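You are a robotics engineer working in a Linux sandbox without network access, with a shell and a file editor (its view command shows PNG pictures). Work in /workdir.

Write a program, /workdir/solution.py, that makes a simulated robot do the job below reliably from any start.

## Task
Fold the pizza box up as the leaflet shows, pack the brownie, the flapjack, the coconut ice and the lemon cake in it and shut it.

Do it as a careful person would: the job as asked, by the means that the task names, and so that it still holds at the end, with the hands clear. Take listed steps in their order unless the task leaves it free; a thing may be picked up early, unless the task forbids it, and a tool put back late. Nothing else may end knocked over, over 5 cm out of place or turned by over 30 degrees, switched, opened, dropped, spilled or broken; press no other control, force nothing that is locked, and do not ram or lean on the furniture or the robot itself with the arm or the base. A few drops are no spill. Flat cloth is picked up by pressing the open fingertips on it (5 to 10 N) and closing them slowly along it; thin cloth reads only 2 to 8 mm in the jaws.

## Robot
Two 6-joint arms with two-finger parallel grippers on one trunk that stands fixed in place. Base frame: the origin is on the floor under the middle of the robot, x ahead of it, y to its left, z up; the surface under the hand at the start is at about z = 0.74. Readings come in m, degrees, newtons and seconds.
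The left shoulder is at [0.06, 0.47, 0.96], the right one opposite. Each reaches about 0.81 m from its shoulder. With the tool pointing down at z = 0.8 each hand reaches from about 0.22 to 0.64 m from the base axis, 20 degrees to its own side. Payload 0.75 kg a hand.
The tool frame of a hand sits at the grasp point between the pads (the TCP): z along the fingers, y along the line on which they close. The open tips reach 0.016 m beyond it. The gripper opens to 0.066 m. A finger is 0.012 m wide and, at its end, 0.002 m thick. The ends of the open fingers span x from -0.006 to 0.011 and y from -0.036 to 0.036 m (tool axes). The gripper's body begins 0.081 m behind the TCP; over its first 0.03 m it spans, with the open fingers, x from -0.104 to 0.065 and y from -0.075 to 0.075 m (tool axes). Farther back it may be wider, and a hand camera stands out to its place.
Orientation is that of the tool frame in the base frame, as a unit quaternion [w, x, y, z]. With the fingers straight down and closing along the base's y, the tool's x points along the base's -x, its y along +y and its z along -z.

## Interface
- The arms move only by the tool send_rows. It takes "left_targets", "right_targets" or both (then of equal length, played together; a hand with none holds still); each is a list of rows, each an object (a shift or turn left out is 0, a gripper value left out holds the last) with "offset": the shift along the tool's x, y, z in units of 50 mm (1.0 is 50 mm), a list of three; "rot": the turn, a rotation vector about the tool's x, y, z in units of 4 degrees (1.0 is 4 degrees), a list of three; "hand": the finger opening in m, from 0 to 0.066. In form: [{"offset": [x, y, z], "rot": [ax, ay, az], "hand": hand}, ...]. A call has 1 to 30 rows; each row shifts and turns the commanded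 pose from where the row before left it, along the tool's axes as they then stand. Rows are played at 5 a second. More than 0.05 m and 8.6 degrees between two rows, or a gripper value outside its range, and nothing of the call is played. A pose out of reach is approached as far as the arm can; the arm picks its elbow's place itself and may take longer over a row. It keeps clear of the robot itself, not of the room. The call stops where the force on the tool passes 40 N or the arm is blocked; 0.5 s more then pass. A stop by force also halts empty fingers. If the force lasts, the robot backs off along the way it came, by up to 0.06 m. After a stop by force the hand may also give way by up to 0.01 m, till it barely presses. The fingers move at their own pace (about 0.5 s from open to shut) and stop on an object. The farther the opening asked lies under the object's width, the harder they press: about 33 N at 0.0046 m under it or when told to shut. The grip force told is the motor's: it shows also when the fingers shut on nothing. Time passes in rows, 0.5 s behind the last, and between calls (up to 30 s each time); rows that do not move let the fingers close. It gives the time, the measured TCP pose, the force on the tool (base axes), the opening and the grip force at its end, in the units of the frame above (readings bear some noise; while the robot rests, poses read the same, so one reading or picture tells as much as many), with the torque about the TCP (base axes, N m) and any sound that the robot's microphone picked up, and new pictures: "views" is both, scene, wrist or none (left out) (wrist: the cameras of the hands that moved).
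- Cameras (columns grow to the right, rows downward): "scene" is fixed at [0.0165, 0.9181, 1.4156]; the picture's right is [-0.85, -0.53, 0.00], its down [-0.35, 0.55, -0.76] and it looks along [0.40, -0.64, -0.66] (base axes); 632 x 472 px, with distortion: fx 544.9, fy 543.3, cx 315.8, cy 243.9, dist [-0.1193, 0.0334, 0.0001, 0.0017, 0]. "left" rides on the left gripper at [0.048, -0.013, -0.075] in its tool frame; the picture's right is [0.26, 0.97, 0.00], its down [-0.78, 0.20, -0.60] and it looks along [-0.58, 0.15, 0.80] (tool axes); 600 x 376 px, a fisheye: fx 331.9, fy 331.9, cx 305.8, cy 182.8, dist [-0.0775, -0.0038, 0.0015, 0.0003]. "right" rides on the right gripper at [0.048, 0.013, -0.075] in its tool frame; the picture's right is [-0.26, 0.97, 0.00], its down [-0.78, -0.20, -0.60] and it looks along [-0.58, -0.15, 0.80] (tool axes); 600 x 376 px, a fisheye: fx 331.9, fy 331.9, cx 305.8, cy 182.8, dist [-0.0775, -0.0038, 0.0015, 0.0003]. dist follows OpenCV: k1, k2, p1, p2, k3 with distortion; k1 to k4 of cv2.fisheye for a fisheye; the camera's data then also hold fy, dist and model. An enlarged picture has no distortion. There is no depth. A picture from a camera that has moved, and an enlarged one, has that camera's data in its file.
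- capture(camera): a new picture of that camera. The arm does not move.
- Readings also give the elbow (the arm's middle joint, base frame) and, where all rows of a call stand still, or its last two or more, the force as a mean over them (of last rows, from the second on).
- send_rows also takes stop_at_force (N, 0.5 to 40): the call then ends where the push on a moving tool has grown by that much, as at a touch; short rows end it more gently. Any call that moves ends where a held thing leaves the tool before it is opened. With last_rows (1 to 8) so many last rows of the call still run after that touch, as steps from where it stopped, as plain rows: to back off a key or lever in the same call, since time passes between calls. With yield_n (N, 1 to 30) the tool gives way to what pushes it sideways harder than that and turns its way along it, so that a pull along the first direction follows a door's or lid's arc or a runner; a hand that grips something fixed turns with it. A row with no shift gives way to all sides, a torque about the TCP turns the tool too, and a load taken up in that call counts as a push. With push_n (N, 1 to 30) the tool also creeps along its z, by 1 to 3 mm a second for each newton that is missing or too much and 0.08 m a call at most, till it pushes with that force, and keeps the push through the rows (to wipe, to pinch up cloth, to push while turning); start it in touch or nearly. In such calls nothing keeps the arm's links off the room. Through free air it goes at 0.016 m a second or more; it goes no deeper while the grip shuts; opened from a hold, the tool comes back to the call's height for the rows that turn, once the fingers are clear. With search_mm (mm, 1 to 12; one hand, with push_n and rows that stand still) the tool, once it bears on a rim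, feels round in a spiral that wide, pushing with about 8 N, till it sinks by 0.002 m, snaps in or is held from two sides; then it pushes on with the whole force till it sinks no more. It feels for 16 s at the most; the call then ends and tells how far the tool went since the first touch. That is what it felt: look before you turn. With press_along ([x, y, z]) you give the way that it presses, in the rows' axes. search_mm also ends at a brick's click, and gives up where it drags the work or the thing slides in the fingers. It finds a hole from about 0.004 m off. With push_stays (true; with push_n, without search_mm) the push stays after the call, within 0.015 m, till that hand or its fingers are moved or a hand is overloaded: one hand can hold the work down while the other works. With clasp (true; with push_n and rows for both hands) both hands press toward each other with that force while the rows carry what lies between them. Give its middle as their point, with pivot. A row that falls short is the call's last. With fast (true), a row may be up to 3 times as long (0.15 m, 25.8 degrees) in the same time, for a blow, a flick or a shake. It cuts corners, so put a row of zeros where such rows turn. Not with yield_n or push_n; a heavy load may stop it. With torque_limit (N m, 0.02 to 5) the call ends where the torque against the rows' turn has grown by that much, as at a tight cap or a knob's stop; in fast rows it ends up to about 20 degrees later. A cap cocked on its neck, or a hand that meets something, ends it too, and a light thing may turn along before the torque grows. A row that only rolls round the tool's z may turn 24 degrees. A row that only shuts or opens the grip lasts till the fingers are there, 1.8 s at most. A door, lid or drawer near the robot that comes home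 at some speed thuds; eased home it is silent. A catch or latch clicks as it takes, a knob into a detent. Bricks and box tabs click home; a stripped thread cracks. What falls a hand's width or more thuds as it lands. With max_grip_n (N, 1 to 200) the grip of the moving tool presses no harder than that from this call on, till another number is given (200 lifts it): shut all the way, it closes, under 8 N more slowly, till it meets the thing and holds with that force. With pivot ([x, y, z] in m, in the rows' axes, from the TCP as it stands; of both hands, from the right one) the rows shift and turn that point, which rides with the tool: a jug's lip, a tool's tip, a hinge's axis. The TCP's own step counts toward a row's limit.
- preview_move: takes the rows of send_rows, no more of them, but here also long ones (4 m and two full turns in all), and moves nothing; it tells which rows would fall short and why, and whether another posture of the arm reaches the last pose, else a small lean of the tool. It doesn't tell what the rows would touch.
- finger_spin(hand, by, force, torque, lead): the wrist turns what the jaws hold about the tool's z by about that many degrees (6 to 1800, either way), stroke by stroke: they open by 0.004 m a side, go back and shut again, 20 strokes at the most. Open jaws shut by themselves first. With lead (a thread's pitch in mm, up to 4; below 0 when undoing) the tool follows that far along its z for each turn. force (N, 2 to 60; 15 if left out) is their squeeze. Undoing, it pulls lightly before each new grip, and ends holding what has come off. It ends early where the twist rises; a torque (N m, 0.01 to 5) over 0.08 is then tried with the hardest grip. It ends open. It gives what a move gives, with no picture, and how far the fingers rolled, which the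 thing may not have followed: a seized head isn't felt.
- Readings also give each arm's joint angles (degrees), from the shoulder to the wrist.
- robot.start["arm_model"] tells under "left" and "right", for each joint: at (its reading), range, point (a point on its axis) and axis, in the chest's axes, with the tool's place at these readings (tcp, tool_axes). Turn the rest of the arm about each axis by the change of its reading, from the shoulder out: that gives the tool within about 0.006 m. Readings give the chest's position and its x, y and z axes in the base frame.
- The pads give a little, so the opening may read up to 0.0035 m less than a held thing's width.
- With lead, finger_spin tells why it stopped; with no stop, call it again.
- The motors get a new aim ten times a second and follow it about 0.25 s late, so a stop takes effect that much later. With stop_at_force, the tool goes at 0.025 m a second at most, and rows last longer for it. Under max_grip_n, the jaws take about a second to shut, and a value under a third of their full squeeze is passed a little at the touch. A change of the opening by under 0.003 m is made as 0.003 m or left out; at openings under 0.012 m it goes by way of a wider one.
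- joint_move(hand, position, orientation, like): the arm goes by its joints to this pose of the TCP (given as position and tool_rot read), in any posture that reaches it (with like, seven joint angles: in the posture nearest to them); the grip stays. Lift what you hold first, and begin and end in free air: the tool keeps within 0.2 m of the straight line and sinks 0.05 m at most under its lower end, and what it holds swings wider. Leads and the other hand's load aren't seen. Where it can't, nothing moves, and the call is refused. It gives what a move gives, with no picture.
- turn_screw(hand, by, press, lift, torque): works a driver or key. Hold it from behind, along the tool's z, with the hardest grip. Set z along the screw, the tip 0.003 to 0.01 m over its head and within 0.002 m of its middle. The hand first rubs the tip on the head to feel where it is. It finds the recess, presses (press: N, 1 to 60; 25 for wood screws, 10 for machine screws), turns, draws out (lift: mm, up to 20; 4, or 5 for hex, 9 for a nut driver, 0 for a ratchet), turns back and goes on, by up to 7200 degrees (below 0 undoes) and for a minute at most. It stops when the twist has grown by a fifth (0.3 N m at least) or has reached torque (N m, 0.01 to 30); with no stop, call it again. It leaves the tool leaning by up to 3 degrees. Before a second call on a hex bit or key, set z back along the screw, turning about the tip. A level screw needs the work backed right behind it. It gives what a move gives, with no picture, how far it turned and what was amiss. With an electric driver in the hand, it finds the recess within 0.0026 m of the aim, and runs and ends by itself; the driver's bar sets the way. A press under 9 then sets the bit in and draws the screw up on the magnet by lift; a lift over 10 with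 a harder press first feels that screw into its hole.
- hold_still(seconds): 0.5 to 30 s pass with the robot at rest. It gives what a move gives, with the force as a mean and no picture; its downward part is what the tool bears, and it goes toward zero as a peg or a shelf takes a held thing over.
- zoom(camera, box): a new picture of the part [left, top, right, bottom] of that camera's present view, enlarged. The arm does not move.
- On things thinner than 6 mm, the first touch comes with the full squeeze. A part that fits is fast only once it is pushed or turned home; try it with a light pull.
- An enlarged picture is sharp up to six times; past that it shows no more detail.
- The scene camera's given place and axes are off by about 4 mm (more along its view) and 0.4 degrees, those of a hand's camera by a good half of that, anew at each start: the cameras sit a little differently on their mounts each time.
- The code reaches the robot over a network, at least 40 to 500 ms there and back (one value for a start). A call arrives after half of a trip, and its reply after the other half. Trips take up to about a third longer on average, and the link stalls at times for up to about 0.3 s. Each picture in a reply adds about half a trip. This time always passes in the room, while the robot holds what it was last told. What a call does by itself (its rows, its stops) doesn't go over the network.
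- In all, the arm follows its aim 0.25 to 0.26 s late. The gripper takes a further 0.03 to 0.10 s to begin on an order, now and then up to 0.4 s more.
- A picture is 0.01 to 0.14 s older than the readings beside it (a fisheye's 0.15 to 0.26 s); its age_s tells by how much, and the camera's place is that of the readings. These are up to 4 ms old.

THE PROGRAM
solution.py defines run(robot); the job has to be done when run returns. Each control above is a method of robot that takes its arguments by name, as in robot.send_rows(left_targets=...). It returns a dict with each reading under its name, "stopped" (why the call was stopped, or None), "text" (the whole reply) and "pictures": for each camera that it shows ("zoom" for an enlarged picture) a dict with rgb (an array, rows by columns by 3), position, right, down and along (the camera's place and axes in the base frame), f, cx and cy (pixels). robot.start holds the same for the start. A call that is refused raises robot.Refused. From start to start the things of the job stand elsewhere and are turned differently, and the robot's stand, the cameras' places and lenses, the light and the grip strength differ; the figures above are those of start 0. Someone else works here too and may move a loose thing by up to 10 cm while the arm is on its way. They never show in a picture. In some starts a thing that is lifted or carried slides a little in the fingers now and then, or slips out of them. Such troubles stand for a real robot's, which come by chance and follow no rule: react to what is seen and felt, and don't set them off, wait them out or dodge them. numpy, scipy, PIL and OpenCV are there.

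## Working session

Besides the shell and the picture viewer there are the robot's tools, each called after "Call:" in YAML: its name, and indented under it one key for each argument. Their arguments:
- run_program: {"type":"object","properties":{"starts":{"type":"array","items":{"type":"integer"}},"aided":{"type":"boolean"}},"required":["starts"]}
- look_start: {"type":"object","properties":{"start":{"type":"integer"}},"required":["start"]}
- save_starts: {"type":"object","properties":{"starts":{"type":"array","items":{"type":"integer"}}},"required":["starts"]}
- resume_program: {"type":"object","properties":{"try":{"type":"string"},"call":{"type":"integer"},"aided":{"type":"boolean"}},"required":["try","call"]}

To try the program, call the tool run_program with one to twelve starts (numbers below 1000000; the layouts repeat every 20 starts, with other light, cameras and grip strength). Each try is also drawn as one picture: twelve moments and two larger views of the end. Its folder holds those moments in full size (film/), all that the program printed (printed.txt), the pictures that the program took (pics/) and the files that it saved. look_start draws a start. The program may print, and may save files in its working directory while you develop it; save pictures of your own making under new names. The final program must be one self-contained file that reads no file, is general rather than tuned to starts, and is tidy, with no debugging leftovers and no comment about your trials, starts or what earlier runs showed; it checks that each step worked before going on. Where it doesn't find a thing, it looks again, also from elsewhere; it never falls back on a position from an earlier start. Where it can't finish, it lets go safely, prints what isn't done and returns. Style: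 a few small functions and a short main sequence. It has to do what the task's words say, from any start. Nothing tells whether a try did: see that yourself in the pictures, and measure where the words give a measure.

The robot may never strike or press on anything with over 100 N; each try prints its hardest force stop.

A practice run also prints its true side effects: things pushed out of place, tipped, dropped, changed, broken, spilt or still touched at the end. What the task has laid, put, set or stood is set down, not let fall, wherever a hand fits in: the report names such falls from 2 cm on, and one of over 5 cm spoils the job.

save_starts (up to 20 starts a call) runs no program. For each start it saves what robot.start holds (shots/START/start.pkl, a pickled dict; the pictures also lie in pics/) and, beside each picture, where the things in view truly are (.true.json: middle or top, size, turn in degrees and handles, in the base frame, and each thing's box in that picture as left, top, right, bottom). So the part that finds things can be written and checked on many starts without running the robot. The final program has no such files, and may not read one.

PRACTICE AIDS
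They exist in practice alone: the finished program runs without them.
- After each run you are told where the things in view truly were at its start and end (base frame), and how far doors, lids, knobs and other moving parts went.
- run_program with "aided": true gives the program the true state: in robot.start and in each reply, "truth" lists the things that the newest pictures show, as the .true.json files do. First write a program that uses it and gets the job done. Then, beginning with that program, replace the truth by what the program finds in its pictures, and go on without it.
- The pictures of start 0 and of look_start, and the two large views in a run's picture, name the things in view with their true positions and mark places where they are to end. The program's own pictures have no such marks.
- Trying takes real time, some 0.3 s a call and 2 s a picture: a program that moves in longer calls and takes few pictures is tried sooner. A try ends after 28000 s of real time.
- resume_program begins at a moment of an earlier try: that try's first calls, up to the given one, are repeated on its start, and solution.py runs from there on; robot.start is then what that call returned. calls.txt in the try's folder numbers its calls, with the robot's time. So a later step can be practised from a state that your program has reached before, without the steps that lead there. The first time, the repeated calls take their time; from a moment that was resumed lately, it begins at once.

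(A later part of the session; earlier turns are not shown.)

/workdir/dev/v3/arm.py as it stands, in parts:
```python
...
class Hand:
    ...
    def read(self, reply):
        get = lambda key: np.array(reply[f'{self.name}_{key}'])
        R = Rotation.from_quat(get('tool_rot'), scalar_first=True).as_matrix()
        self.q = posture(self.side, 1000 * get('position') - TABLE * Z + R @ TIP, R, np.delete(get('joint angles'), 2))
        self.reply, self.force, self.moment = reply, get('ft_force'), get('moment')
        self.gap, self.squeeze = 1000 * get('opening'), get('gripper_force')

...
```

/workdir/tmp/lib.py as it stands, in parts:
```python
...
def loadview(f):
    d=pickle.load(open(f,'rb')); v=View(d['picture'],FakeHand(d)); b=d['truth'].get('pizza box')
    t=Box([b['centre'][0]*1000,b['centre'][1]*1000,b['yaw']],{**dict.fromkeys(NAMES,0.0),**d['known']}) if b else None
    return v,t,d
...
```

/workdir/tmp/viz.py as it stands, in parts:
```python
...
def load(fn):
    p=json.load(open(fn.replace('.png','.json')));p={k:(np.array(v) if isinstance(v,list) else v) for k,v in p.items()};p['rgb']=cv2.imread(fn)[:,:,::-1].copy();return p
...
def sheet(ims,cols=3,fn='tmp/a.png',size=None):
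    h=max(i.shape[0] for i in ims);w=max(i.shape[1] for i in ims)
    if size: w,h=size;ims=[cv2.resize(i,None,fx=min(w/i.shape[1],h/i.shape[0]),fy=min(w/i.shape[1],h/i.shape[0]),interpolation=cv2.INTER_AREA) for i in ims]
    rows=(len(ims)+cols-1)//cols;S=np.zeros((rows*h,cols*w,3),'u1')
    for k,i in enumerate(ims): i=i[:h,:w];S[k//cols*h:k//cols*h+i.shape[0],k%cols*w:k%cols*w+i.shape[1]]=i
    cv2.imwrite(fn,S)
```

```bash
cd /workdir; cat dev/dbg.py dev/e_loc.py dev/e1.py dev/e_run.py; cat dev/resume.txt; cat tmp/lib.py; cat show.py
```

```text
import pickle, time, os, re, copy
np.set_printoptions(suppress=True, linewidth=200, precision=1)
LOG = open('log.txt', 'w')
START = int(re.findall(r'start(\d+)', os.getcwd())[0])
TRUE = {'left side': 'near side', 'right side': 'far side', 'left front ear': 'near front ear', 'right front ear': 'far front ear', 'left back ear': 'near back ear',
        'right back ear': 'far back ear', 'front wall': 'front', 'wall top': 'top', 'inner wall': 'inner', 'back wall': 'back', 'lid': 'lid', 'left lid wing': 'near wing',
        'right lid wing': 'far wing', 'lid flap': 'flap'}
SHORT = {'near side': 'NS', 'far side': 'FS', 'near front ear': 'nf', 'far front ear': 'ff', 'near back ear': 'nb', 'far back ear': 'fb', 'front': 'F', 'top': 'T', 'inner': 'I',
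         'back': 'B', 'lid': 'lid', 'near wing': 'nw', 'far wing': 'fw', 'flap': 'fl', 'floor': ''}
KNOWN, SHOWN, LAST, CALLS, VERBOSE = {}, {}, {}, [0], [True]
def log(*a): print(*a, file=LOG, flush=True)
def truth(reply):
    T = {t['name'].replace('pizza box ', ''): t for t in reply.get('truth', [])}
    LAST.update(T)
    KNOWN.update({TRUE[k]: t['now'] for k, t in T.items() if k in TRUE})
    return T
def true_box():
    b = LAST['pizza box']
    return Box([b['centre'][0] * 1000, b['centre'][1] * 1000, b['yaw']], {**dict.fromkeys(NAMES, 0.0), **KNOWN})
def angles(reply):
    T = truth(reply); s = ''
    for k, v in KNOWN.items():
        if abs(v - SHOWN.get(k, 0)) > 1.5: s += f' {SHORT[k]}={v:.0f}'; SHOWN[k] = v
    if 'pizza box' in T:
        b = T['pizza box']; t = f' [{b["centre"][0]*1000:.0f},{b["centre"][1]*1000:.0f},{b["yaw"]:.0f}' + (f' tilt{b["tilt"]}]' if b['tilt'] else ']')
        if t != SHOWN.get('box'): s += t; SHOWN['box'] = t
    return s
def ints(v): return ','.join(f'{x:.0f}' for x in v)
def trace(h):
    (p, R), (g, G) = h.pose(), h.goal(); r = h.reply
    words = [l[:200] for l in r['text'].split('\n') if any(w in l for w in ('sound', 'heard', 'short', 'reach', 'click', 'thud', 'clear of'))]
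    a = angles(r)
    if VERBOSE[0] or words or r['stopped']:
        log(f'{h.name[0]}#{CALLS[0]} @{ints(g)} e{ints(p - g)} F{ints(h.force)} M{ints(100 * np.array(r[h.name + "_moment"])[:2])} a{ints(10 * rotvec(R @ G.T)[:2])} g{h.gap:.1f}/{h.squeeze:.0f}{a}', (r['stopped'] or '')[:100], *words)
class Counted:
    def __init__(s, robot): s.robot, s.start, s.Refused = robot, robot.start, robot.Refused
    def __getattr__(s, k):
        f = getattr(s.robot, k)
        def call(**o):
            CALLS[0] += 1
            r = f(**o); truth(r)
            if r.get('stopped'): log('  STOP', r['stopped'][:90], [ints(r[k]) for k in ('left_ft_force', 'right_ft_force')])
            if 'out of reach' in r.get('text', ''): log('  REACH', [l[:260] for l in r['text'].split('\n') if 'reach' in l])
            return r
        return call
_play = Hand.play
def play(self, steps, **o):
    ok = _play(self, steps, **o); trace(self); return ok
Hand.play = play
_look = Hand.look
def look(self):
    was, VERBOSE[0] = VERBOSE[0], False
    v = _look(self); VERBOSE[0] = was
    pickle.dump(dict(picture=v.picture, name=self.name, q=v.q, eye=v.eye, axes=v.axes, mount=self.mount, offsets=self.offsets, mount_error=self.mount_error, t=self.reply['t'], gap=self.gap,
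                     truth=dict(LAST), known=dict(KNOWN)), open(f'view{CALLS[0]:04d}.pkl', 'wb'))
    return v
Hand.look = look
def snap(robot, cam='scene'): robot.capture(camera=cam)
def save(name, hands, **things):
    """Checkpoint for resume_program."""
    state = dict(hands=[{k: v for k, v in vars(h).items() if k not in ('robot', 'reply')} for h in hands], known=KNOWN, last=LAST, calls=CALLS[0],
                 things={k: (type(v).__name__, {a: b for a, b in vars(v).items()}) if hasattr(v, '__dict__') else (None, v) for k, v in things.items()})
    pickle.dump(state, open(f'ck_{name}.pkl', 'wb')); log('CKPT', name, CALLS[0])
def load(robot, file):
    state = pickle.load(open(file, 'rb')); hands = []
    for d in state['hands']:
        h = Hand.__new__(Hand); vars(h).update(d); h.robot, h.reply = robot, robot.start; h.target = d.get('target', h.aim + h.trim); hands.append(h)
    KNOWN.update(state['known']); LAST.update(state['last']); CALLS[0] = state['calls']; things = {}
    for k, (cls, v) in state['things'].items():
        if cls: things[k] = globals()[cls].__new__(globals()[cls]); vars(things[k]).update(v)
        else: things[k] = v
    return hands, things
def resumed(robot):
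    """The checkpoint that this run resumes from, if any."""
    if robot.start['t'] > 0:
        import glob
        tag = open('/workdir/dev/resume.txt').read().split()
        return load(robot, glob.glob(f'/workdir/runs/{tag[0]}_start{START}/ck_{tag[1]}.pkl')[0])
def calibrated(robot):
    """Both hands and the box, from the cache if this start has been surveyed before."""
    left, right = Hand(robot, 'left'), Hand(robot, 'right')
    file = f'/workdir/cache/cal{START}.pkl'
    VERBOSE[0] = False
    park(right)
    if os.path.exists(file):
        place, left.offsets, left.mount_error, right.offsets, right.mount_error = pickle.load(open(file, 'rb')); box = Box(place)
    else:
        box = calibrate(left, right)
        pickle.dump((box.place, left.offsets, left.mount_error, right.offsets, right.mount_error), open(file, 'wb'))
    VERBOSE[0] = True
    return left, right, box
def locate(box, hand):
    view = hand.look()
    box.folds.update(KNOWN)
    seen, nudge, cov, support = view.fit(box, (8, 3), (0.5, 0.15), {})
    t = true_box().place
    box.place = seen.place if support > 40 and abs(seen.place - t).max() < 5 else t
    log('  seen', seen.place - t, 'n', support, t, {SHORT[k]: round(v) for k, v in KNOWN.items() if abs(v) > 1})
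def st_far(L, R, box):
    crease(L, box, 'far side', 75, 139, 15)
def st_near(L, R, box):
    carry(L, box, 'far side', vec(385, 200, 0))
    crease(L, box, 'near side', 75, 139, 15)
def st_inner(L, R, box):
    crease(L, box, 'inner', 80, 170, 10, vec(360, 250, 0))
def st_ears(L, R, box):
    hover(L, box)
    carry(L, box, 'far side', vec(370, 220, 0))
    for _ in range(3):
        for name in ('near front ear', 'far front ear', 'far back ear', 'near back ear'):
            if box.folds[name] < 64:
                log('--', name)
                turn_ear(L, box, name, min(136, box.folds[name] + 82), 10)
                hover(L, box)
def st_front(L, R, box):
    crease(L, box, 'front', 44, 94, 15, vec(360, 220, 0))
def st_move(L, R, box):
    carry(L, box, 'near side', vec(358, 190, 0))
    carry(L, box, 'far side', vec(350, 150, 0))
    hover(L, box, 0, 0)
def st_roll(L, R, box):
    roll_over(L, box)
    box.place = true_box().place
    press_top(R, box)
    snap(L.robot)
    L.grip(30, 200)
    L.go(box.at(30, -88, 120))
    hover(L, box, 0, -60)
def st_wings(L, R, box):
    crease(L, box, 'far wing', 80, 160, 0, vec(360, 130, 0))
    crease(L, box, 'near wing', 80, 160, 0, vec(400, 130, 0))
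def st_flap(L, R, box):
    crease(L, box, 'flap', 52, 110, 0)
def st_back(L, R, box):
    park(R)
    carry(L, box, 'near side', vec(355, 165, 0))
    hover(L, box, 0, 150)
def st_bears(L, R, box):
    pin(R, box, -86.5, -50, 53)
    sweep_ear(L, box, 'near back ear', 175)
    sweep_ear(L, box, 'far back ear', 175)
    unpin(R)
    hover(L, box, 0, 150)
def st_pack(L, R, box):
    park(R)
    carry(L, box, 'near side', vec(322, 72, 0))
    hover(L, box, 0, 150)
    park(L)
    snap(L.robot)
    for name, (u, v) in zip(('brownie', 'flapjack', 'coconut ice', 'lemon cake'), ((31, 28), (-31, 28), (31, -28), (-31, -28))):
        c = LAST[name]
        move_cake(R, vec(1000 * c['centre'][0], 1000 * c['centre'][1], 19, c['yaw']), box.at(u, v, 14), box.place[2] + 90, 24)
        snap(R.robot, 'right'); log(name, LAST[name]['centre'], LAST[name]['yaw'], box.at(u, v, 14))
    park(R)
    hover(L, box, 0, 100)
    carry(L, box, 'near side', vec(355, 165, 0))
    hover(L, box, 0, 150)
def st_lift(L, R, box):
    pin(R, box, -86.5, -50, 53)
    raise_lid(L, box)
    unpin(R)
    park(R)
def st_push(L, R, box):
    box.place = true_box().place
    push_lid(L, box)
    snap(L.robot)
    box.place = true_box().place
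def st_tuck(L, R, box):
    tuck(R, L, box)
    L.go(L.goal()[0] + vec(0, 40, 80))
    park(R)
    hover(L, box, 0, 60)
    L.robot.hold_still(seconds=20)
    hover(L, box, 0, 60)
STAGES = 'far near ears inner front roll'.split()
def run(robot):
    robot = Counted(robot)
    state, todo = resumed(robot), STAGES
    if state:
        (left, right), box = state[0], state[1]['box']
        tag = open('/workdir/dev/resume.txt').read().split()
        todo = tag[2:] or STAGES[STAGES.index(tag[1]) + 1:]
    else:
        left, right, box = calibrated(robot)
    for name in todo:
        log('---', name)
        try:
            globals()['st_' + name](left, right, box)
        except Trouble as e:
            log('TROUBLE', e); return
        save(name, (left, right), box=box)
053 push tuck
import sys,glob,pickle,os
for f in ('arm','see','cal'): exec(open(f'/workdir/dev/{f}.py').read())
np.set_printoptions(suppress=True, linewidth=200, precision=2)
class FakeHand:
    camera=Hand.camera
    def __init__(s,d): s.name=d['name']; s.side=1 if s.name=='left' else -1; s.q=d['q']; s.offsets=d['offsets']; s.mount_error=d['mount_error']; s.mount=d['mount']; s.gap=d.get('gap',66)
def loadview(f):
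    d=pickle.load(open(f,'rb')); v=View(d['picture'],FakeHand(d)); b=d['truth'].get('pizza box')
    t=Box([b['centre'][0]*1000,b['centre'][1]*1000,b['yaw']],{**dict.fromkeys(NAMES,0.0),**d['known']}) if b else None
    return v,t,d
SH={'near side': 'NS', 'far side': 'FS', 'near front ear': 'nf', 'far front ear': 'ff', 'near back ear': 'nb', 'far back ear': 'fb', 'front': 'F', 'top': 'T', 'inner': 'I','back': 'B', 'lid': 'lid', 'near wing': 'nw', 'far wing': 'fw', 'flap': 'fl', 'floor': ''}
#!/usr/bin/env python3
"""show.py RUNGLOB [pattern] [from] [count]: contact sheet of a run's pictures -> tmp/a.png"""
import sys;sys.path.insert(0,'/workdir/tmp')
from viz import *
import re,os
d=sorted(glob.glob('/workdir/runs/'+sys.argv[1]+'*'))[-1] if sys.argv[1]!='last' else max(glob.glob('/workdir/runs/*'),key=lambda x:(os.path.basename(x)[:3],os.path.getmtime(x)))
pat=sys.argv[2] if len(sys.argv)>2 else '.';a=int(sys.argv[3]) if len(sys.argv)>3 else 0;n=int(sys.argv[4]) if len(sys.argv)>4 else 9
fs=[f for f in sorted(glob.glob(d+'/pics/*.png'))+sorted(glob.glob(d+'/*.png')) if re.search(pat,os.path.basename(f)) and not os.path.basename(f).startswith(('000','film'))]
print(d,len(fs));fs=fs[a:][:n];ims=[]
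for f in fs:
    im=cv2.imread(f);cv2.putText(im,os.path.basename(f)[:-4],(5,22),0,.7,(0,255,0),2);ims.append(im)
k=len(ims);sheet(ims,3 if k<=9 and k!=4 else 4,size=(500,374) if k<=9 and k!=4 else (400,300))
```

View /workdir/start0/pics/000_scene.png

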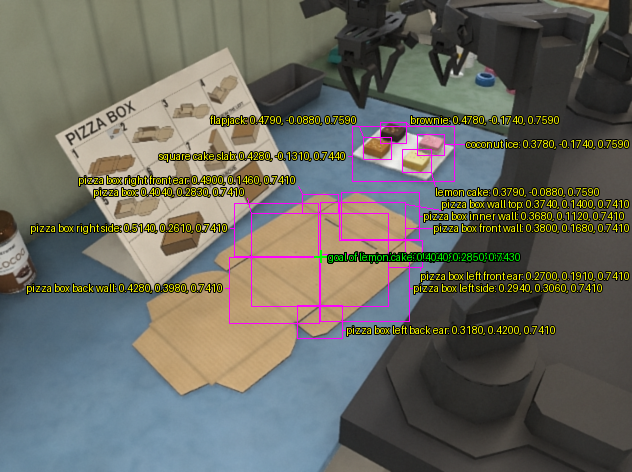

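```bash
cd /workdir; cat tmp/viz.py; ls runs | tail -20; ls runs/057_start38; cat runs/057_start38/printed.txt | head -30; cat shots/0/pics/000_scene.true.json | python3 -c "
import json,sys
for t in json.load(sys.stdin)['things']: print(t)"; nproc; cat tmp/f1.py
```

```text
import numpy as np,cv2,json,glob
HALF=[(0,-198),(30,-198),(32,-201),(64,-201),(66,-198),(82,-198),(84.5,-149.3),(84.5,-142.6),(88.5,-142.6),(88.5,-97),(86.5,-91.6),(86.5,-88.3),(90,-88.3),(90,-147.5),(126,-147.5),(136.5,-127),(136.5,-88.3),(138,-88.3),(138,88.3),(136.5,88.3),(136.5,127),(126,147.5),(90,147.5),(90,88.3),(87,88.3),(87,143),(83,143),(83,150),(91,151.5),(99,156),(108,166),(117,179),(126,196),(126,293),(83,309),(83,316),(78,316),(66.5,358.5),(0,358.5)]
OUT=np.array(HALF+[(-u,v) for u,v in HALF[::-1]])/1000
def project(p,P):
    d=np.asarray(P)-p['position'];x=d@np.array(p['right']);y=d@np.array(p['down']);z=d@np.array(p['along'])
    k=p.get('dist');m=p.get('model')
    if m=='fisheye':
        r=np.hypot(x,y)+1e-12;t=np.arctan2(r,z);t2=t*t;s=t*(1+t2*(k[0]+t2*(k[1]+t2*(k[2]+t2*k[3]))))/r;a,b=x*s,y*s
    else:
        a,b=x/z,y/z
        if m=='radial':
            r2=a*a+b*b;s=1+r2*(k[0]+r2*(k[1]+r2*k[4]))
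            a,b=a*s+2*k[2]*a*b+k[3]*(r2+2*a*a),b*s+k[2]*(r2+2*b*b)+2*k[3]*a*b
    return np.stack([a*p['f']+p['cx'],b*p.get('fy',p['f'])+p['cy']],-1)
def load(fn):
    p=json.load(open(fn.replace('.png','.json')));p={k:(np.array(v) if isinstance(v,list) else v) for k,v in p.items()};p['rgb']=cv2.imread(fn)[:,:,::-1].copy();return p
def dense(poly,step=0.003):
    out=[]
    for a,b in zip(poly[:-1],poly[1:]):
        n=max(1,int(np.linalg.norm(b-a)/step));out+=[a+(b-a)*i/n for i in range(n)]
    return np.array(out)
def world(uv,c,yaw,z=0.743):
    a=np.radians(yaw);return np.stack([c[0]+np.cos(a)*uv[:,0]-np.sin(a)*uv[:,1],c[1]+np.sin(a)*uv[:,0]+np.cos(a)*uv[:,1],np.full(len(uv),z)],-1)
def overlay(p,P,col=(0,0,255),im=None):
    im=p['rgb'][:,:,::-1].copy() if im is None else im
    for x,y in project(p,P):
        if 0<=x<im.shape[1] and 0<=y<im.shape[0]: im[int(y+.5)%im.shape[0],int(x+.5)%im.shape[1]]=col
    return im
def sheet(ims,cols=3,fn='tmp/a.png',size=None):
    h=max(i.shape[0] for i in ims);w=max(i.shape[1] for i in ims)
    if size: w,h=size;ims=[cv2.resize(i,None,fx=min(w/i.shape[1],h/i.shape[0]),fy=min(w/i.shape[1],h/i.shape[0]),interpolation=cv2.INTER_AREA) for i in ims]
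    rows=(len(ims)+cols-1)//cols;S=np.zeros((rows*h,cols*w,3),'u1')
    for k,i in enumerate(ims): i=i[:h,:w];S[k//cols*h:k//cols*h+i.shape[0],k%cols*w:k%cols*w+i.shape[1]]=i
    cv2.imwrite(fn,S)
041_start38
042_start38
043_start38
044_start38
045_start38
046_start38
047_start38
048_start38
049_start38
050_start38
051_start38
052_start38
053_start38
054_start38
054_start58
054_start78
055_start38
056_start38
057_start38
058_start38
calls.txt
ck_tuck.pkl
film
film.png
log.txt
pics
printed.txt
solution.py
view1022.pkl
view1026.pkl
{'name': 'pizza box', 'centre': [0.404, 0.283, 0.741], 'size': [0.173, 0.183, 0.003], 'yaw': -12.0, 'tilt': 0, 'foot_top_z': [0.74, 0.743], 'box': [251, 213, 388, 306]}
{'name': 'brownie', 'centre': [0.478, -0.174, 0.759], 'size': [0.048, 0.048, 0.022], 'yaw': -91.0, 'tilt': 0, 'foot_top_z': [0.748, 0.769], 'box': [380, 122, 406, 143]}
{'name': 'pizza box inside', 'top': [0.404, 0.285, 0.743], 'size': [0.146, 0.146], 'yaw': -12.0}
{'name': 'flapjack', 'centre': [0.479, -0.088, 0.759], 'size': [0.048, 0.048, 0.022], 'yaw': -89.0, 'tilt': 0, 'foot_top_z': [0.748, 0.769], 'box': [363, 137, 391, 159]}
{'name': 'coconut ice', 'centre': [0.378, -0.174, 0.759], 'size': [0.048, 0.048, 0.022], 'yaw': -87.0, 'tilt': 0, 'foot_top_z': [0.748, 0.769], 'box': [417, 134, 444, 155]}
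{'name': 'lemon cake', 'centre': [0.379, -0.088, 0.759], 'size': [0.048, 0.048, 0.022], 'yaw': -90.0, 'tilt': 0, 'foot_top_z': [0.748, 0.769], 'box': [402, 149, 431, 172]}
{'name': 'square cake slab', 'centre': [0.428, -0.131, 0.744], 'size': [0.165, 0.19, 0.008], 'yaw': -90.0, 'tilt': 0, 'foot_top_z': [0.74, 0.748], 'box': [352, 126, 454, 181]}
{'name': 'pizza box inner wall', 'centre': [0.368, 0.112, 0.741], 'handles': [[0.365, 0.096, 0.741]], 'moves': 'turns', 'axis': [-0.98, 0.2, 0.0], 'pivot': [0.374, 0.137, 0.741], 'now': 0.0, 'shut_open': [90.0, 0.0], 'box': [341, 192, 419, 239]}
{'name': 'pizza box front wall', 'centre': [0.38, 0.168, 0.741], 'moves': 'turns', 'axis': [-0.98, 0.2, 0.0], 'pivot': [0.385, 0.194, 0.741], 'now': -0.0, 'shut_open': [90.0, 0.0], 'box': [320, 202, 405, 254]}
{'name': 'pizza box wall top', 'centre': [0.374, 0.14, 0.741], 'moves': 'turns', 'axis': [-0.98, 0.2, 0.0], 'pivot': [0.375, 0.144, 0.741], 'now': -0.0, 'shut_open': [90.0, 0.0], 'box': [339, 202, 405, 240]}
{'name': 'pizza box left front ear', 'centre': [0.27, 0.191, 0.741], 'handles': [[0.276, 0.167, 0.741]], 'moves': 'turns', 'axis': [-0.98, 0.2, 0.0], 'pivot': [0.276, 0.22, 0.741], 'now': -0.0, 'shut_open': [90.0, 0.0], 'box': [388, 240, 422, 267]}
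{'name': 'pizza box left side', 'centre': [0.294, 0.306, 0.741], 'moves': 'turns', 'axis': [0.2, 0.98, 0.0], 'pivot': [0.319, 0.301, 0.741], 'now': 0.0, 'shut_open': [90.0, 0.0], 'box': [320, 254, 409, 321]}
{'name': 'pizza box right front ear', 'centre': [0.49, 0.146, 0.741], 'handles': [[0.481, 0.124, 0.741]], 'moves': 'turns', 'axis': [-0.98, 0.2, 0.0], 'pivot': [0.496, 0.174, 0.741], 'now': -0.0, 'shut_open': [90.0, 0.0], 'box': [302, 194, 338, 213]}
{'name': 'pizza box right side', 'centre': [0.514, 0.261, 0.741], 'moves': 'turns', 'axis': [-0.2, -0.98, 0.0], 'pivot': [0.489, 0.266, 0.741], 'now': 0.0, 'shut_open': [90.0, 0.0], 'box': [234, 203, 318, 256]}
{'name': 'pizza box back wall', 'centre': [0.428, 0.398, 0.741], 'moves': 'turns', 'axis': [0.98, -0.2, 0.0], 'pivot': [0.422, 0.373, 0.741], 'now': -0.0, 'shut_open': [90.0, 0.0], 'box': [229, 257, 319, 323]}
{'name': 'pizza box left back ear', 'centre': [0.318, 0.42, 0.741], 'handles': [[0.332, 0.44, 0.741]], 'moves': 'turns', 'axis': [0.98, -0.2, 0.0], 'pivot': [0.311, 0.393, 0.741], 'now': 0.0, 'shut_open': [90.0, 0.0], 'box': [297, 305, 342, 338]}
2
exec(open('/workdir/tmp/lib.py').read())
import time
rng=np.random.default_rng(0)
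fs=sorted(glob.glob('/workdir/runs/039_start38/view*')+glob.glob('/workdir/runs/04[345]_start38/view*'))
prev={}
for f in fs:
    v,t,d=loadview(f)
    ch=[n for n in NAMES if abs(t.folds[n]-prev.get(n,0))>3]; prev=dict(t.folds)
    if not ch: continue
    b=Box(t.place+rng.normal(size=3)*(5,5,2),{n:a+(rng.normal()*6 if n in ch else 0) for n,a in t.folds.items()})
    t0=time.time(); s,nudge,cov,sup=v.fit(b,(8,3),(0.5,0.15),{n:10 for n in ch})
    print(f[-24:-4],'n',sup,'place',s.place-t.place,' '.join(f'{SH[n]}={t.folds[n]:.0f}{s.folds[n]-t.folds[n]:+.1f}({np.sqrt(cov[9+i,9+i]):.1f})' for i,n in enumerate(ch)),f'{time.time()-t0:.1f}s')
```

```bash
cd /workdir; cat > tmp/s1.py <<'EOF'
import sys;sys.path.insert(0,'/workdir/tmp')
from viz import *
import pickle
np.set_printoptions(suppress=True, precision=3, linewidth=200)
ims=[]
for n in range(20):
    s=pickle.load(open(f'shots/{n}/start.pkl','rb'))
    T={t['name']:t for c in ('scene','left','right') for t in json.load(open(f'shots/{n}/pics/000_{c}.true.json'))['things']}
    print(n,s['left_position'],s['right_position'],[(k[:9],T[k]['centre'][:2]) for k in T if not k.startswith('pizza') and 'centre' in T[k] and k not in('brownie','flapjack','coconut ice','lemon cake')])
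    im=s['pictures']['scene']['rgb'][:,:,::-1].copy();cv2.putText(im,str(n),(5,40),0,1.4,(0,0,255),3);ims.append(im)
sheet(ims,5,size=(316,236))
EOF
python3 tmp/s1.py
```

```text
0 [0.3537, 0.2234, 1.0577] [0.3398, -0.0943, 0.9781] [('square ca', [0.428, -0.131])]
1 [0.454, 0.344, 1.0116] [0.3406, -0.0885, 0.9679] [('square ca', [0.48, -0.061]), ('leaflet', [0.671, 0.273])]
2 [0.2768, 0.0846, 1.07] [0.3703, -0.193, 1.0147] [('square ca', [0.371, -0.155])]
3 [0.3231, 0.1438, 1.0514] [0.332, -0.1176, 0.9809] [('square ca', [0.46, -0.115])]
4 [0.3434, 0.0804, 1.0101] [0.3661, -0.2007, 0.9751] [('square ca', [0.57, -0.198])]
5 [0.3153, 0.1611, 1.027] [0.3222, -0.144, 0.9959] [('square ca', [0.464, -0.099])]
6 [0.3346, 0.1148, 1.0492] [0.3419, -0.2408, 1.0582] [('square ca', [0.396, -0.157])]
7 [0.3117, 0.1686, 1.063] [0.2701, -0.1007, 1.0582] []
8 [0.3289, 0.1285, 1.0007] [0.4005, -0.2007, 0.9666] [('square ca', [0.511, -0.212])]
9 [0.3453, 0.0755, 1.0223] [0.4294, -0.3206, 1.051] [('square ca', [0.397, -0.234])]
10 [0.3903, 0.1478, 0.978] [0.3635, -0.2054, 1.0182] [('square ca', [0.434, -0.172])]
11 [0.3517, 0.0178, 0.9647] [0.3392, -0.2992, 0.9715] [('square ca', [0.347, -0.25]), ('leaflet', [0.645, 0.146])]
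12 [0.3838, 0.2534, 1.0386] [0.3449, -0.0682, 0.9946] [('square ca', [0.335, -0.096])]
13 [0.3232, 0.1445, 1.0188] [0.3598, -0.2115, 0.9981] [('square ca', [0.369, -0.211])]
14 [0.3784, 0.2546, 1.0497] [0.3579, -0.6735, 0.9594] [('feeding b', [0.49, -0.81])]
15 [0.4512, 0.3485, 0.9809] [0.3472, -0.0562, 0.992] [('leaflet', [0.628, 0.344]), ('square ca', [0.404, -0.084])]
16 [0.3527, 0.0169, 1.0033] [0.2914, -0.3773, 1.0748] [('square ca', [0.345, -0.254])]
17 [0.3441, 0.0797, 0.971] [0.3801, -0.27, 1.0176] [('square ca', [0.433, -0.214])]
18 [0.2821, 0.0636, 1.0442] [0.3782, -0.3205, 1.0218] [('square ca', [0.473, -0.238])]
19 [0.3297, 0.1268, 0.9828] [0.3058, -0.1777, 1.0626] []
```

View /workdir/tmp/a.png

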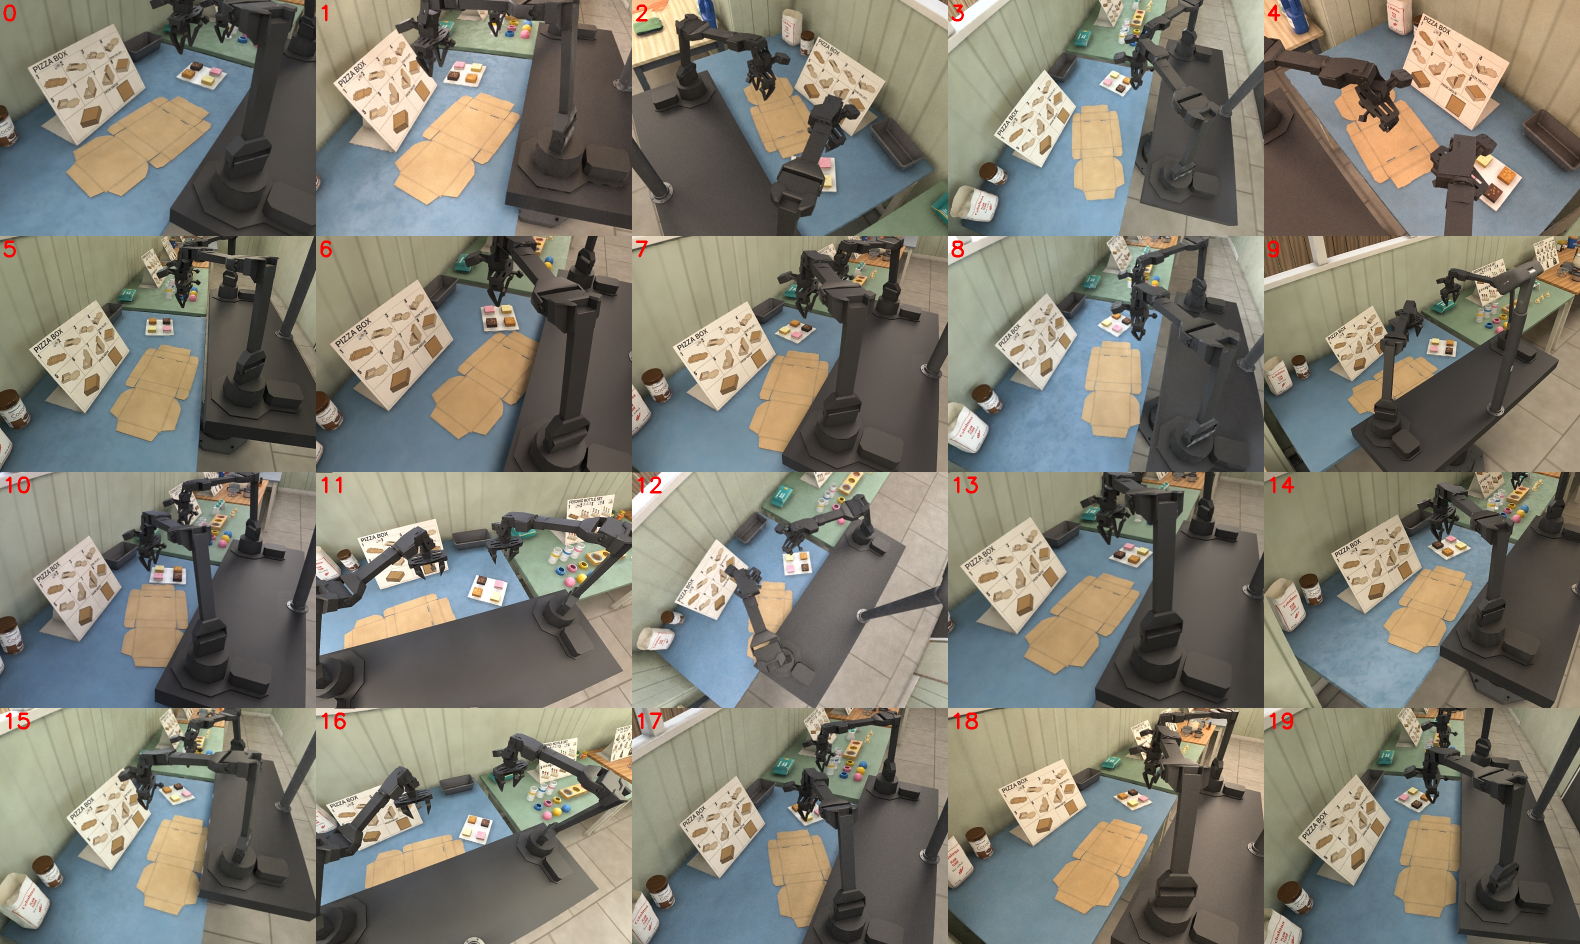

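```bash
cd /workdir; for d in runs/*; do n=$(ls $d/view00*.pkl 2>/dev/null | wc -l); [ $n -ge 12 ] && echo $d $n; done; cat > tmp/m1.py <<'EOF'
exec(open('/workdir/tmp/lib.py').read())
sys.path.insert(0,'/workdir/tmp'); from viz import sheet
d=sys.argv[1]
fs=sorted(glob.glob(f'/workdir/runs/{d}/view*.pkl'))[:16]
ims=[]
for f in fs:
    v,t,dd=loadview(f); im=v.picture['rgb'][:,:,::-1].copy(); cv2.putText(im,f[-8:-4],(5,25),0,.9,(0,255,0),2); ims.append(im)
sheet(ims,4,size=(400,251))
EOF
python3 tmp/m1.py 054_start58; head -5 runs/054_start58/log.txt
```

```text
runs/019_start18 19
runs/019_start38 19
runs/019_start58 20
runs/019_start78 19Traceback (most recent call last):
  File "/workdir/tmp/m1.py", line 8, in <module>
    sheet(ims,4,size=(400,251))
    ~~~~~^^^^^^^^^^^^^^^^^^^^^^
  File "/workdir/tmp/viz.py", line 30, in sheet
    h=max(i.shape[0] for i in ims);w=max(i.shape[1] for i in ims)
ValueError: max() iterable argument is empty
```

View /workdir/tmp/a.png

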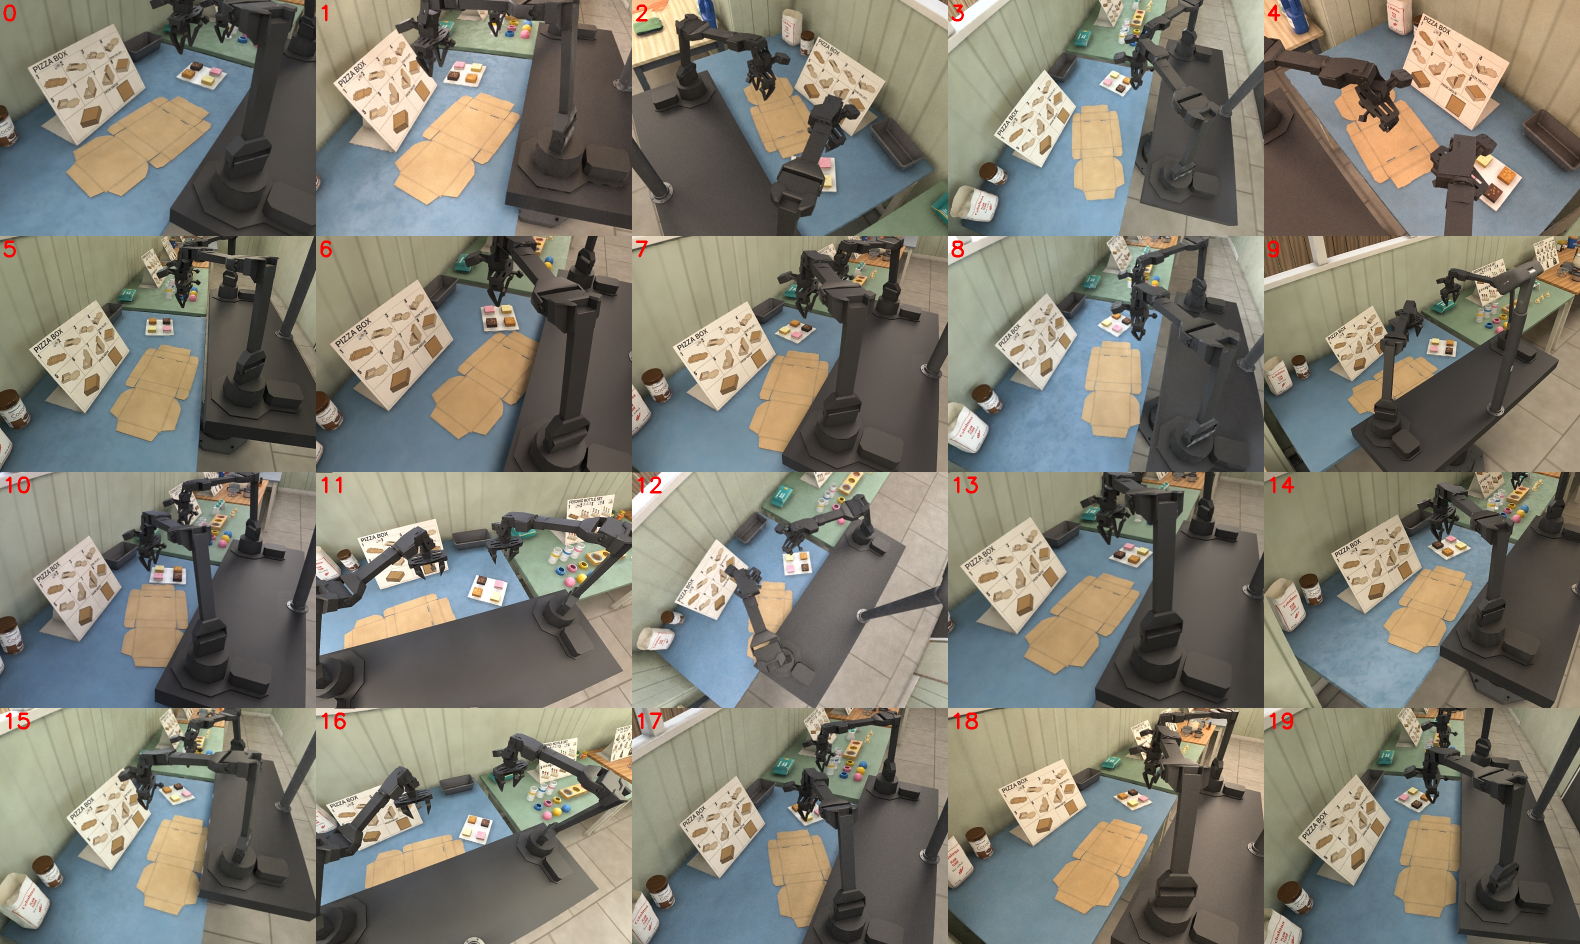

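```bash
cd /workdir; sed -i 's/v,t,dd=loadview(f); im=v.picture/dd=pickle.load(open(f,"rb")); im=dd["picture"]/' tmp/m1.py; python3 tmp/m1.py 019_start58; head -5 runs/019_start58/log.txt; ls runs/020* | head -30
```

```text
[222, 228, 232, 117, 127, 141, 179, 150, 103, 250, 260, 175, 110, 233, 130] [3.1 1.7 2.  1.1 1.9 1.7 1.3 2.2 2.9 1.2 0.4 0.9 1.  1.9 1.4]
20 20 gap
--- near side
l#56 @284,186,123 e-1,-0,1 F-2,2,-0 g65.9/0 
  seen [392.6 189.3   2.6] true [392. 191.   3.] n 155
runs/020_start18:
calls.txt
film
film.png
log.txt
pics
printed.txt
solution.py
view0007.pkl
view0023.pkl
view0042.pkl
view0056.pkl
view0068.pkl
view0080.pkl
view0095.pkl
view0109.pkl
view0124.pkl
view0139.pkl
view0154.pkl
view0172.pkl

runs/020_start38:
calls.txt
film
film.png
log.txt
pics
printed.txt
solution.py
view0007.pkl
```

View /workdir/tmp/a.png

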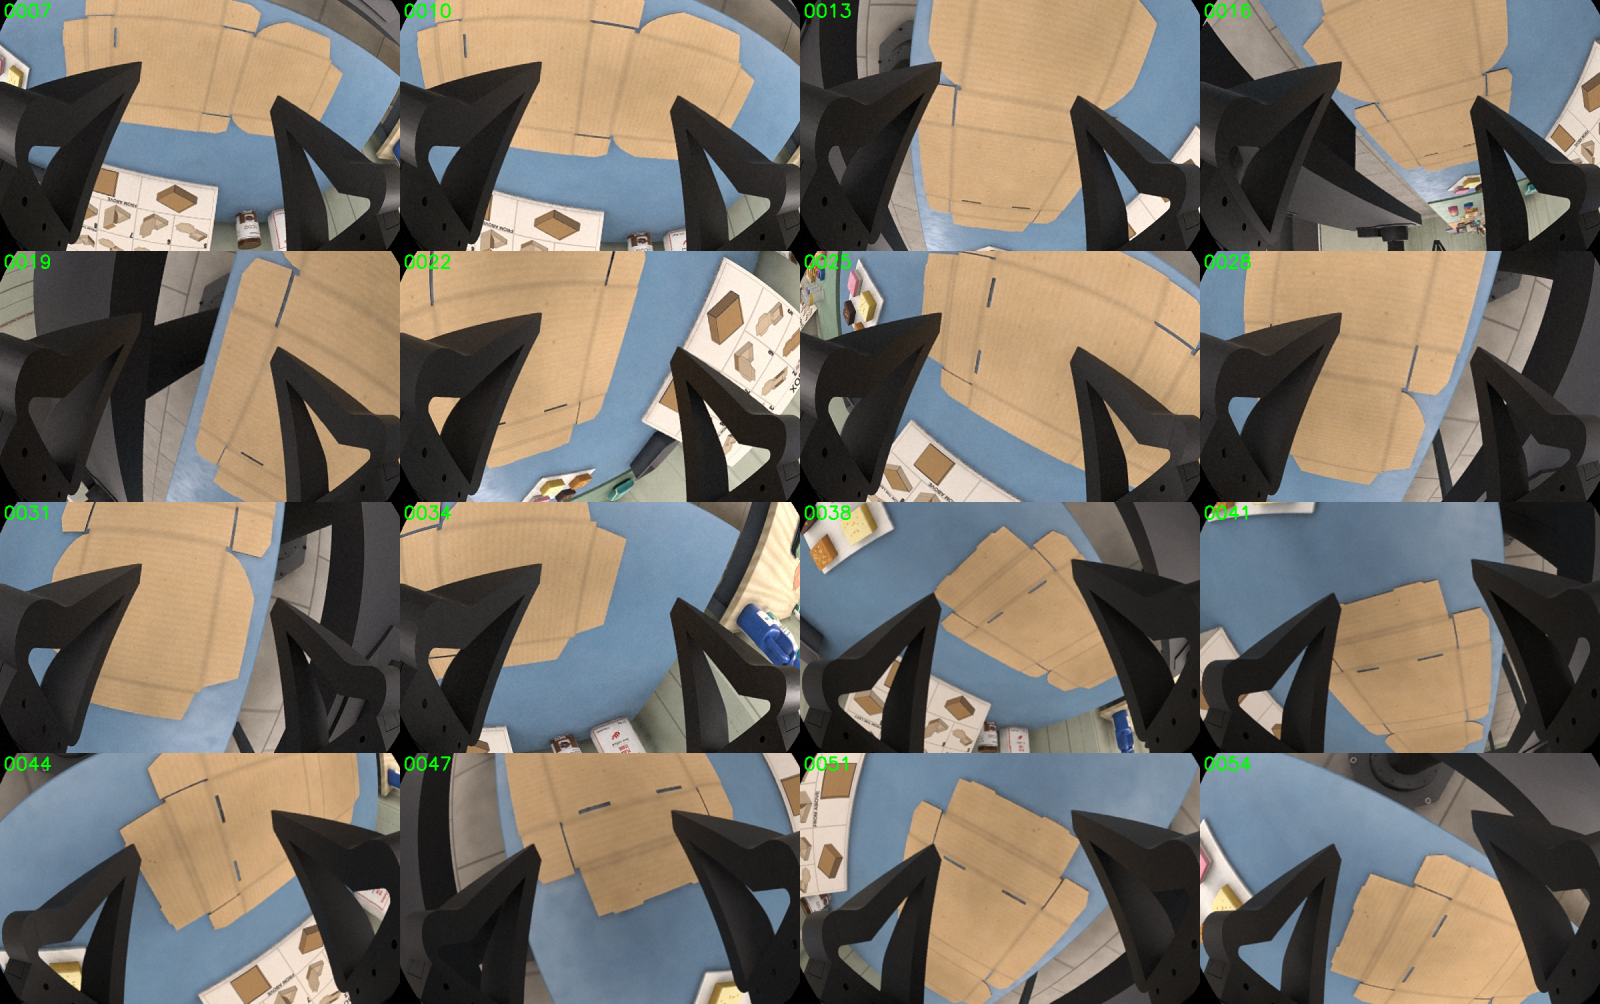

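```bash
cd /workdir; ls dev dev/v3; python3 -c "import scipy,numpy,cv2;print(scipy.__version__,numpy.__version__,cv2.__version__)"; python3 -m timeit -s "from scipy.spatial.transform import Rotation as R;import numpy as np;v=np.array([1,2,3.])" "R.from_rotvec(v,degrees=True).as_matrix()"; grep -h -i "heard\|STOP\|REACH" runs/04[0-9]_start38/log.txt runs/05[0-7]_start38/log.txt | cut -c1-230 | grep -v "^[lr]#.*held thing" | sort | uniq | head -30; python3 - <<'EOF'
import pickle
d=pickle.load(open('/workdir/runs/019_start58/view0010.pkl','rb'));print(d.keys())
s=pickle.load(open('/workdir/shots/0/start.pkl','rb'));print(s.keys());print({k:v for k,v in s['pictures']['scene'].items() if k!='rgb'})
EOF
grep -n "" runs/051_start38/log.txt | sed -n 14,45p | cut -c1-150
```

```text
dev:
arm.py
cal.py
dbg.py
e1.py
e_id.py
e_loc.py
e_run.py
lid.py
old
ops.py
pack.py
resume.txt
see.py
v3

dev/v3:
arm.py
cal.py
dbg.py
e1.py
e_id.py
e_loc.py
e_run.py
lid.py
ops.py
pack.py
see.py
1.16.1 2.3.5 4.12.0
50000 loops, best of 5: 4.51 usec per loop
  REACH ["left hand out of reach, approached as far as the arm can: row 1 (row 1: the arm would meet the robot's body; short by 0.019 m and 1.0 degrees)"]
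  REACH ["left hand out of reach, approached as far as the arm can: row 1 (row 1: the arm would meet the robot's body; short by 0.033 m and 1.0 degrees)"]
  REACH ["left hand out of reach, approached as far as the arm can: row 2 (row 2: the arm would meet the robot's body; short by 0.007 m and 0.0 degrees)"]
  REACH ["right hand out of reach, approached as far as the arm can: row 1 (row 1: the arm would meet the robot's body; short by 0.024 m and 3.0 degrees)"]
  REACH ['left hand out of reach, approached as far as the arm can: row 3 (row 3: the arm would meet the other arm; short by 0.015 m and 1.0 degrees)']
  STOP stopped in row 1 (left hand): the force on the tool passed its limit at 40 N (the readings ['-1,-1,8', '0,0,-0']
  STOP stopped in row 1 (left hand): the force on the tool passed its limit at 40 N (the readings ['-1,1,8', '-0,0,0']
  STOP stopped in row 1 (left hand): the force on the tool passed its limit at 40 N (the readings ['2,0,-1', '-1,-0,0']
  STOP stopped in row 1 (left hand): the force on the tool passed its limit at 41 N (the readings ['-0,0,3', '1,0,0']
  STOP stopped in row 1 (right hand): the held thing left the tool; the commanded pose is now the ['0,0,0', '2,0,-3']
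  STOP stopped in row 1 (right hand): the held thing left the tool; the commanded pose is now the ['1,0,-0', '1,1,-3']
  STOP stopped in row 2 (left hand): the force on the tool passed its limit at 47 N (the readings ['-1,-1,6', '-0,0,0']
  STOP stopped in row 2 (left hand): the force on the tool passed its limit at 47 N (the readings ['1,-0,6', '0,0,-0']
  STOP stopped in row 2 (right hand): the force on the tool passed its limit at 40 N (the reading ['0,1,0', '-0,0,11']
  STOP stopped in row 5 (left hand): the held thing left the tool; the commanded pose is now the  ['-1,0,0', '0,0,-0']
  STOP stopped in row 6 (right hand): the held thing left the tool; the commanded pose is now the ['-0,-1,0', '2,2,0']
  reached 107 true 104
  reached 159 true 158
  reached 162 true 157
  reached 17 true 1
  reached 17 true 2
  reached 17 true 3
  reached 22 true 5
  reached 31 true 12
  reached 45 true 46
  reached 50 true 48
  reached 50 true 49
  reached 69 true 74
  reached 93 true 74
TROUBLE the left arm cannot reach far enough
dict_keys(['picture', 'name', 'q', 'eye', 'axes', 'mount', 'offsets', 'mount_error', 't', 'gap', 'truth', 'known'])
dict_keys(['stopped', 'text', 't', 'left_position', 'left_tool_rot', 'left_ft_force', 'left_moment', 'left_opening', 'left_gripper_force', 'left_joint angles', 'left_elbow', 'right_position', 'right_tool_rot', 'right_ft_force', 'right_moment', 'right_opening', 'right_gripper_force', 'right_joint angles', 'right_elbow', 'chest position', 'chest axes', 'pictures', 'arm_model'])
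{'position': array([0.0165, 0.9181, 1.4156]), 'right': array([-0.8469, -0.5318,  0.    ]), 'down': array([-0.3483,  0.5548, -0.7556]), 'along': array([ 0.4018, -0.6399, -0.6551]), 'f': 544.9, 'cx': 315.8, 'cy': 243.9, 'fy': 543.3, 'dist': array([-1.193e-01,  3.340e-02,  1.000e-04,  1.700e-03,  0.000e+00]), 'model': 'radial', 'age_s': 0.107}
14:r#872 @499,-299,90 e-3,0,1 F-3,-0,1 M-2,6 a-2,-1 g66.0/0 
15:r#873 @499,-299,51 e-3,1,-2 F-0,1,2 M0,5 a2,-1 g66.0/0 
16:r#874 @499,-299,51 e-4,-0,-4 F-2,-1,0 M2,-2 a-1,2 g66.0/0 
17:r#875 @499,-299,51 e-1,-1,-1 F-4,-0,0 M1,-5 a-1,4 g66.0/0 
18:r#876 @499,-299,19 e0,0,0 F0,0,2 M-2,4 a3,-2 g66.0/0 
19:r#877 @499,-299,19 e-2,-0,-2 F-0,2,2 M8,5 a1,2 g43.3/6 
20:r#879 @354,100,78 e-9,4,-5 F-3,-5,0 M3,-9 a-1,-0 g42.3/3 
21:r#880 @354,100,40 e-8,2,-6 F1,1,0 M-4,4 a-1,1 g42.3/3 
22:r#881 @354,100,40 e-3,0,-4 F2,2,-1 M1,3 a2,1 g42.3/2 
23:r#882 @354,100,40 e-2,-0,-3 F0,-0,-1 M3,1 a0,1 g42.3/3 
24:r#883 @354,100,40 e0,1,3 F-3,-4,-0 M1,-4 a-3,-1 g42.3/2 
25:r#884 @354,100,40 e3,0,3 F3,4,-1 M-1,-1 a-3,-2 g42.3/2 
26:r#885 @354,100,15 e-1,-2,-3 F-1,-3,2 M-10,1 a-8,6 g42.3/2 
27:r#886 @354,100,15 e0,-2,-4 F-1,-4,1 M-3,3 a-9,5 g56.3/0 
28:r#887 @354,100,84 e2,1,3 F-0,-0,-1 M0,-2 a-1,-0 g56.3/0 
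29:brownie [0.357, 0.099, 0.754] -89.0 [353.9  99.7  14. ]
30:r#889 @537,-222,90 e1,2,-1 F4,2,-1 M1,1 a0,-2 g66.0/0 
31:r#890 @537,-222,51 e-1,2,-4 F0,0,1 M0,1 a1,1 g66.0/0 
32:r#891 @537,-222,51 e-0,1,-3 F-1,-1,-1 M3,-2 a-2,-3 g66.0/0 
33:r#892 @537,-222,51 e-1,0,-3 F0,1,-2 M1,1 a-3,1 g66.0/0 
34:r#893 @537,-222,51 e-0,-0,-0 F3,2,-2 M1,-1 a1,2 g66.0/0 
35:r#894 @537,-222,19 e-0,-2,1 F1,0,1 M-6,2 a2,2 g66.0/0 
36:r#895 @537,-222,19 e-1,-2,-3 F-3,-2,1 M1,-1 a2,5 g66.0/0 
37:r#896 @537,-222,19 e0,-3,-3 F2,0,-2 M1,0 a-1,1 g66.0/0 
38:r#897 @537,-222,19 e-1,-1,-3 F-1,0,-2 M3,-5 a-2,1 g66.0/0 
39:r#898 @537,-222,19 e-1,-1,-2 F-0,-1,-2 M2,-3 a-2,3 g66.0/0 
40:r#899 @537,-222,19 e1,1,1 F1,0,0 M4,0 a-0,-2 g42.9/3 
41:  STOP stopped in row 1 (right hand): the held thing left the tool; the commanded pose is now the ['0,0,0', '2,0,-3']
42:r#902 @537,-221,25 e0,1,1 F-1,0,0 M-4,-2 a2,-1 g39.6/5 
43:r#903 @292,99,78 e-5,3,-1 F-2,-4,-0 M4,-2 a1,-0 g39.7/5 
44:r#904 @292,99,40 e-6,1,-0 F-0,1,1 M-5,3 a1,1 g39.7/5 
45:r#905 @292,99,40 e-3,-2,-4 F-2,-4,0 M2,-2 a-6,-0 g39.6/5 
```

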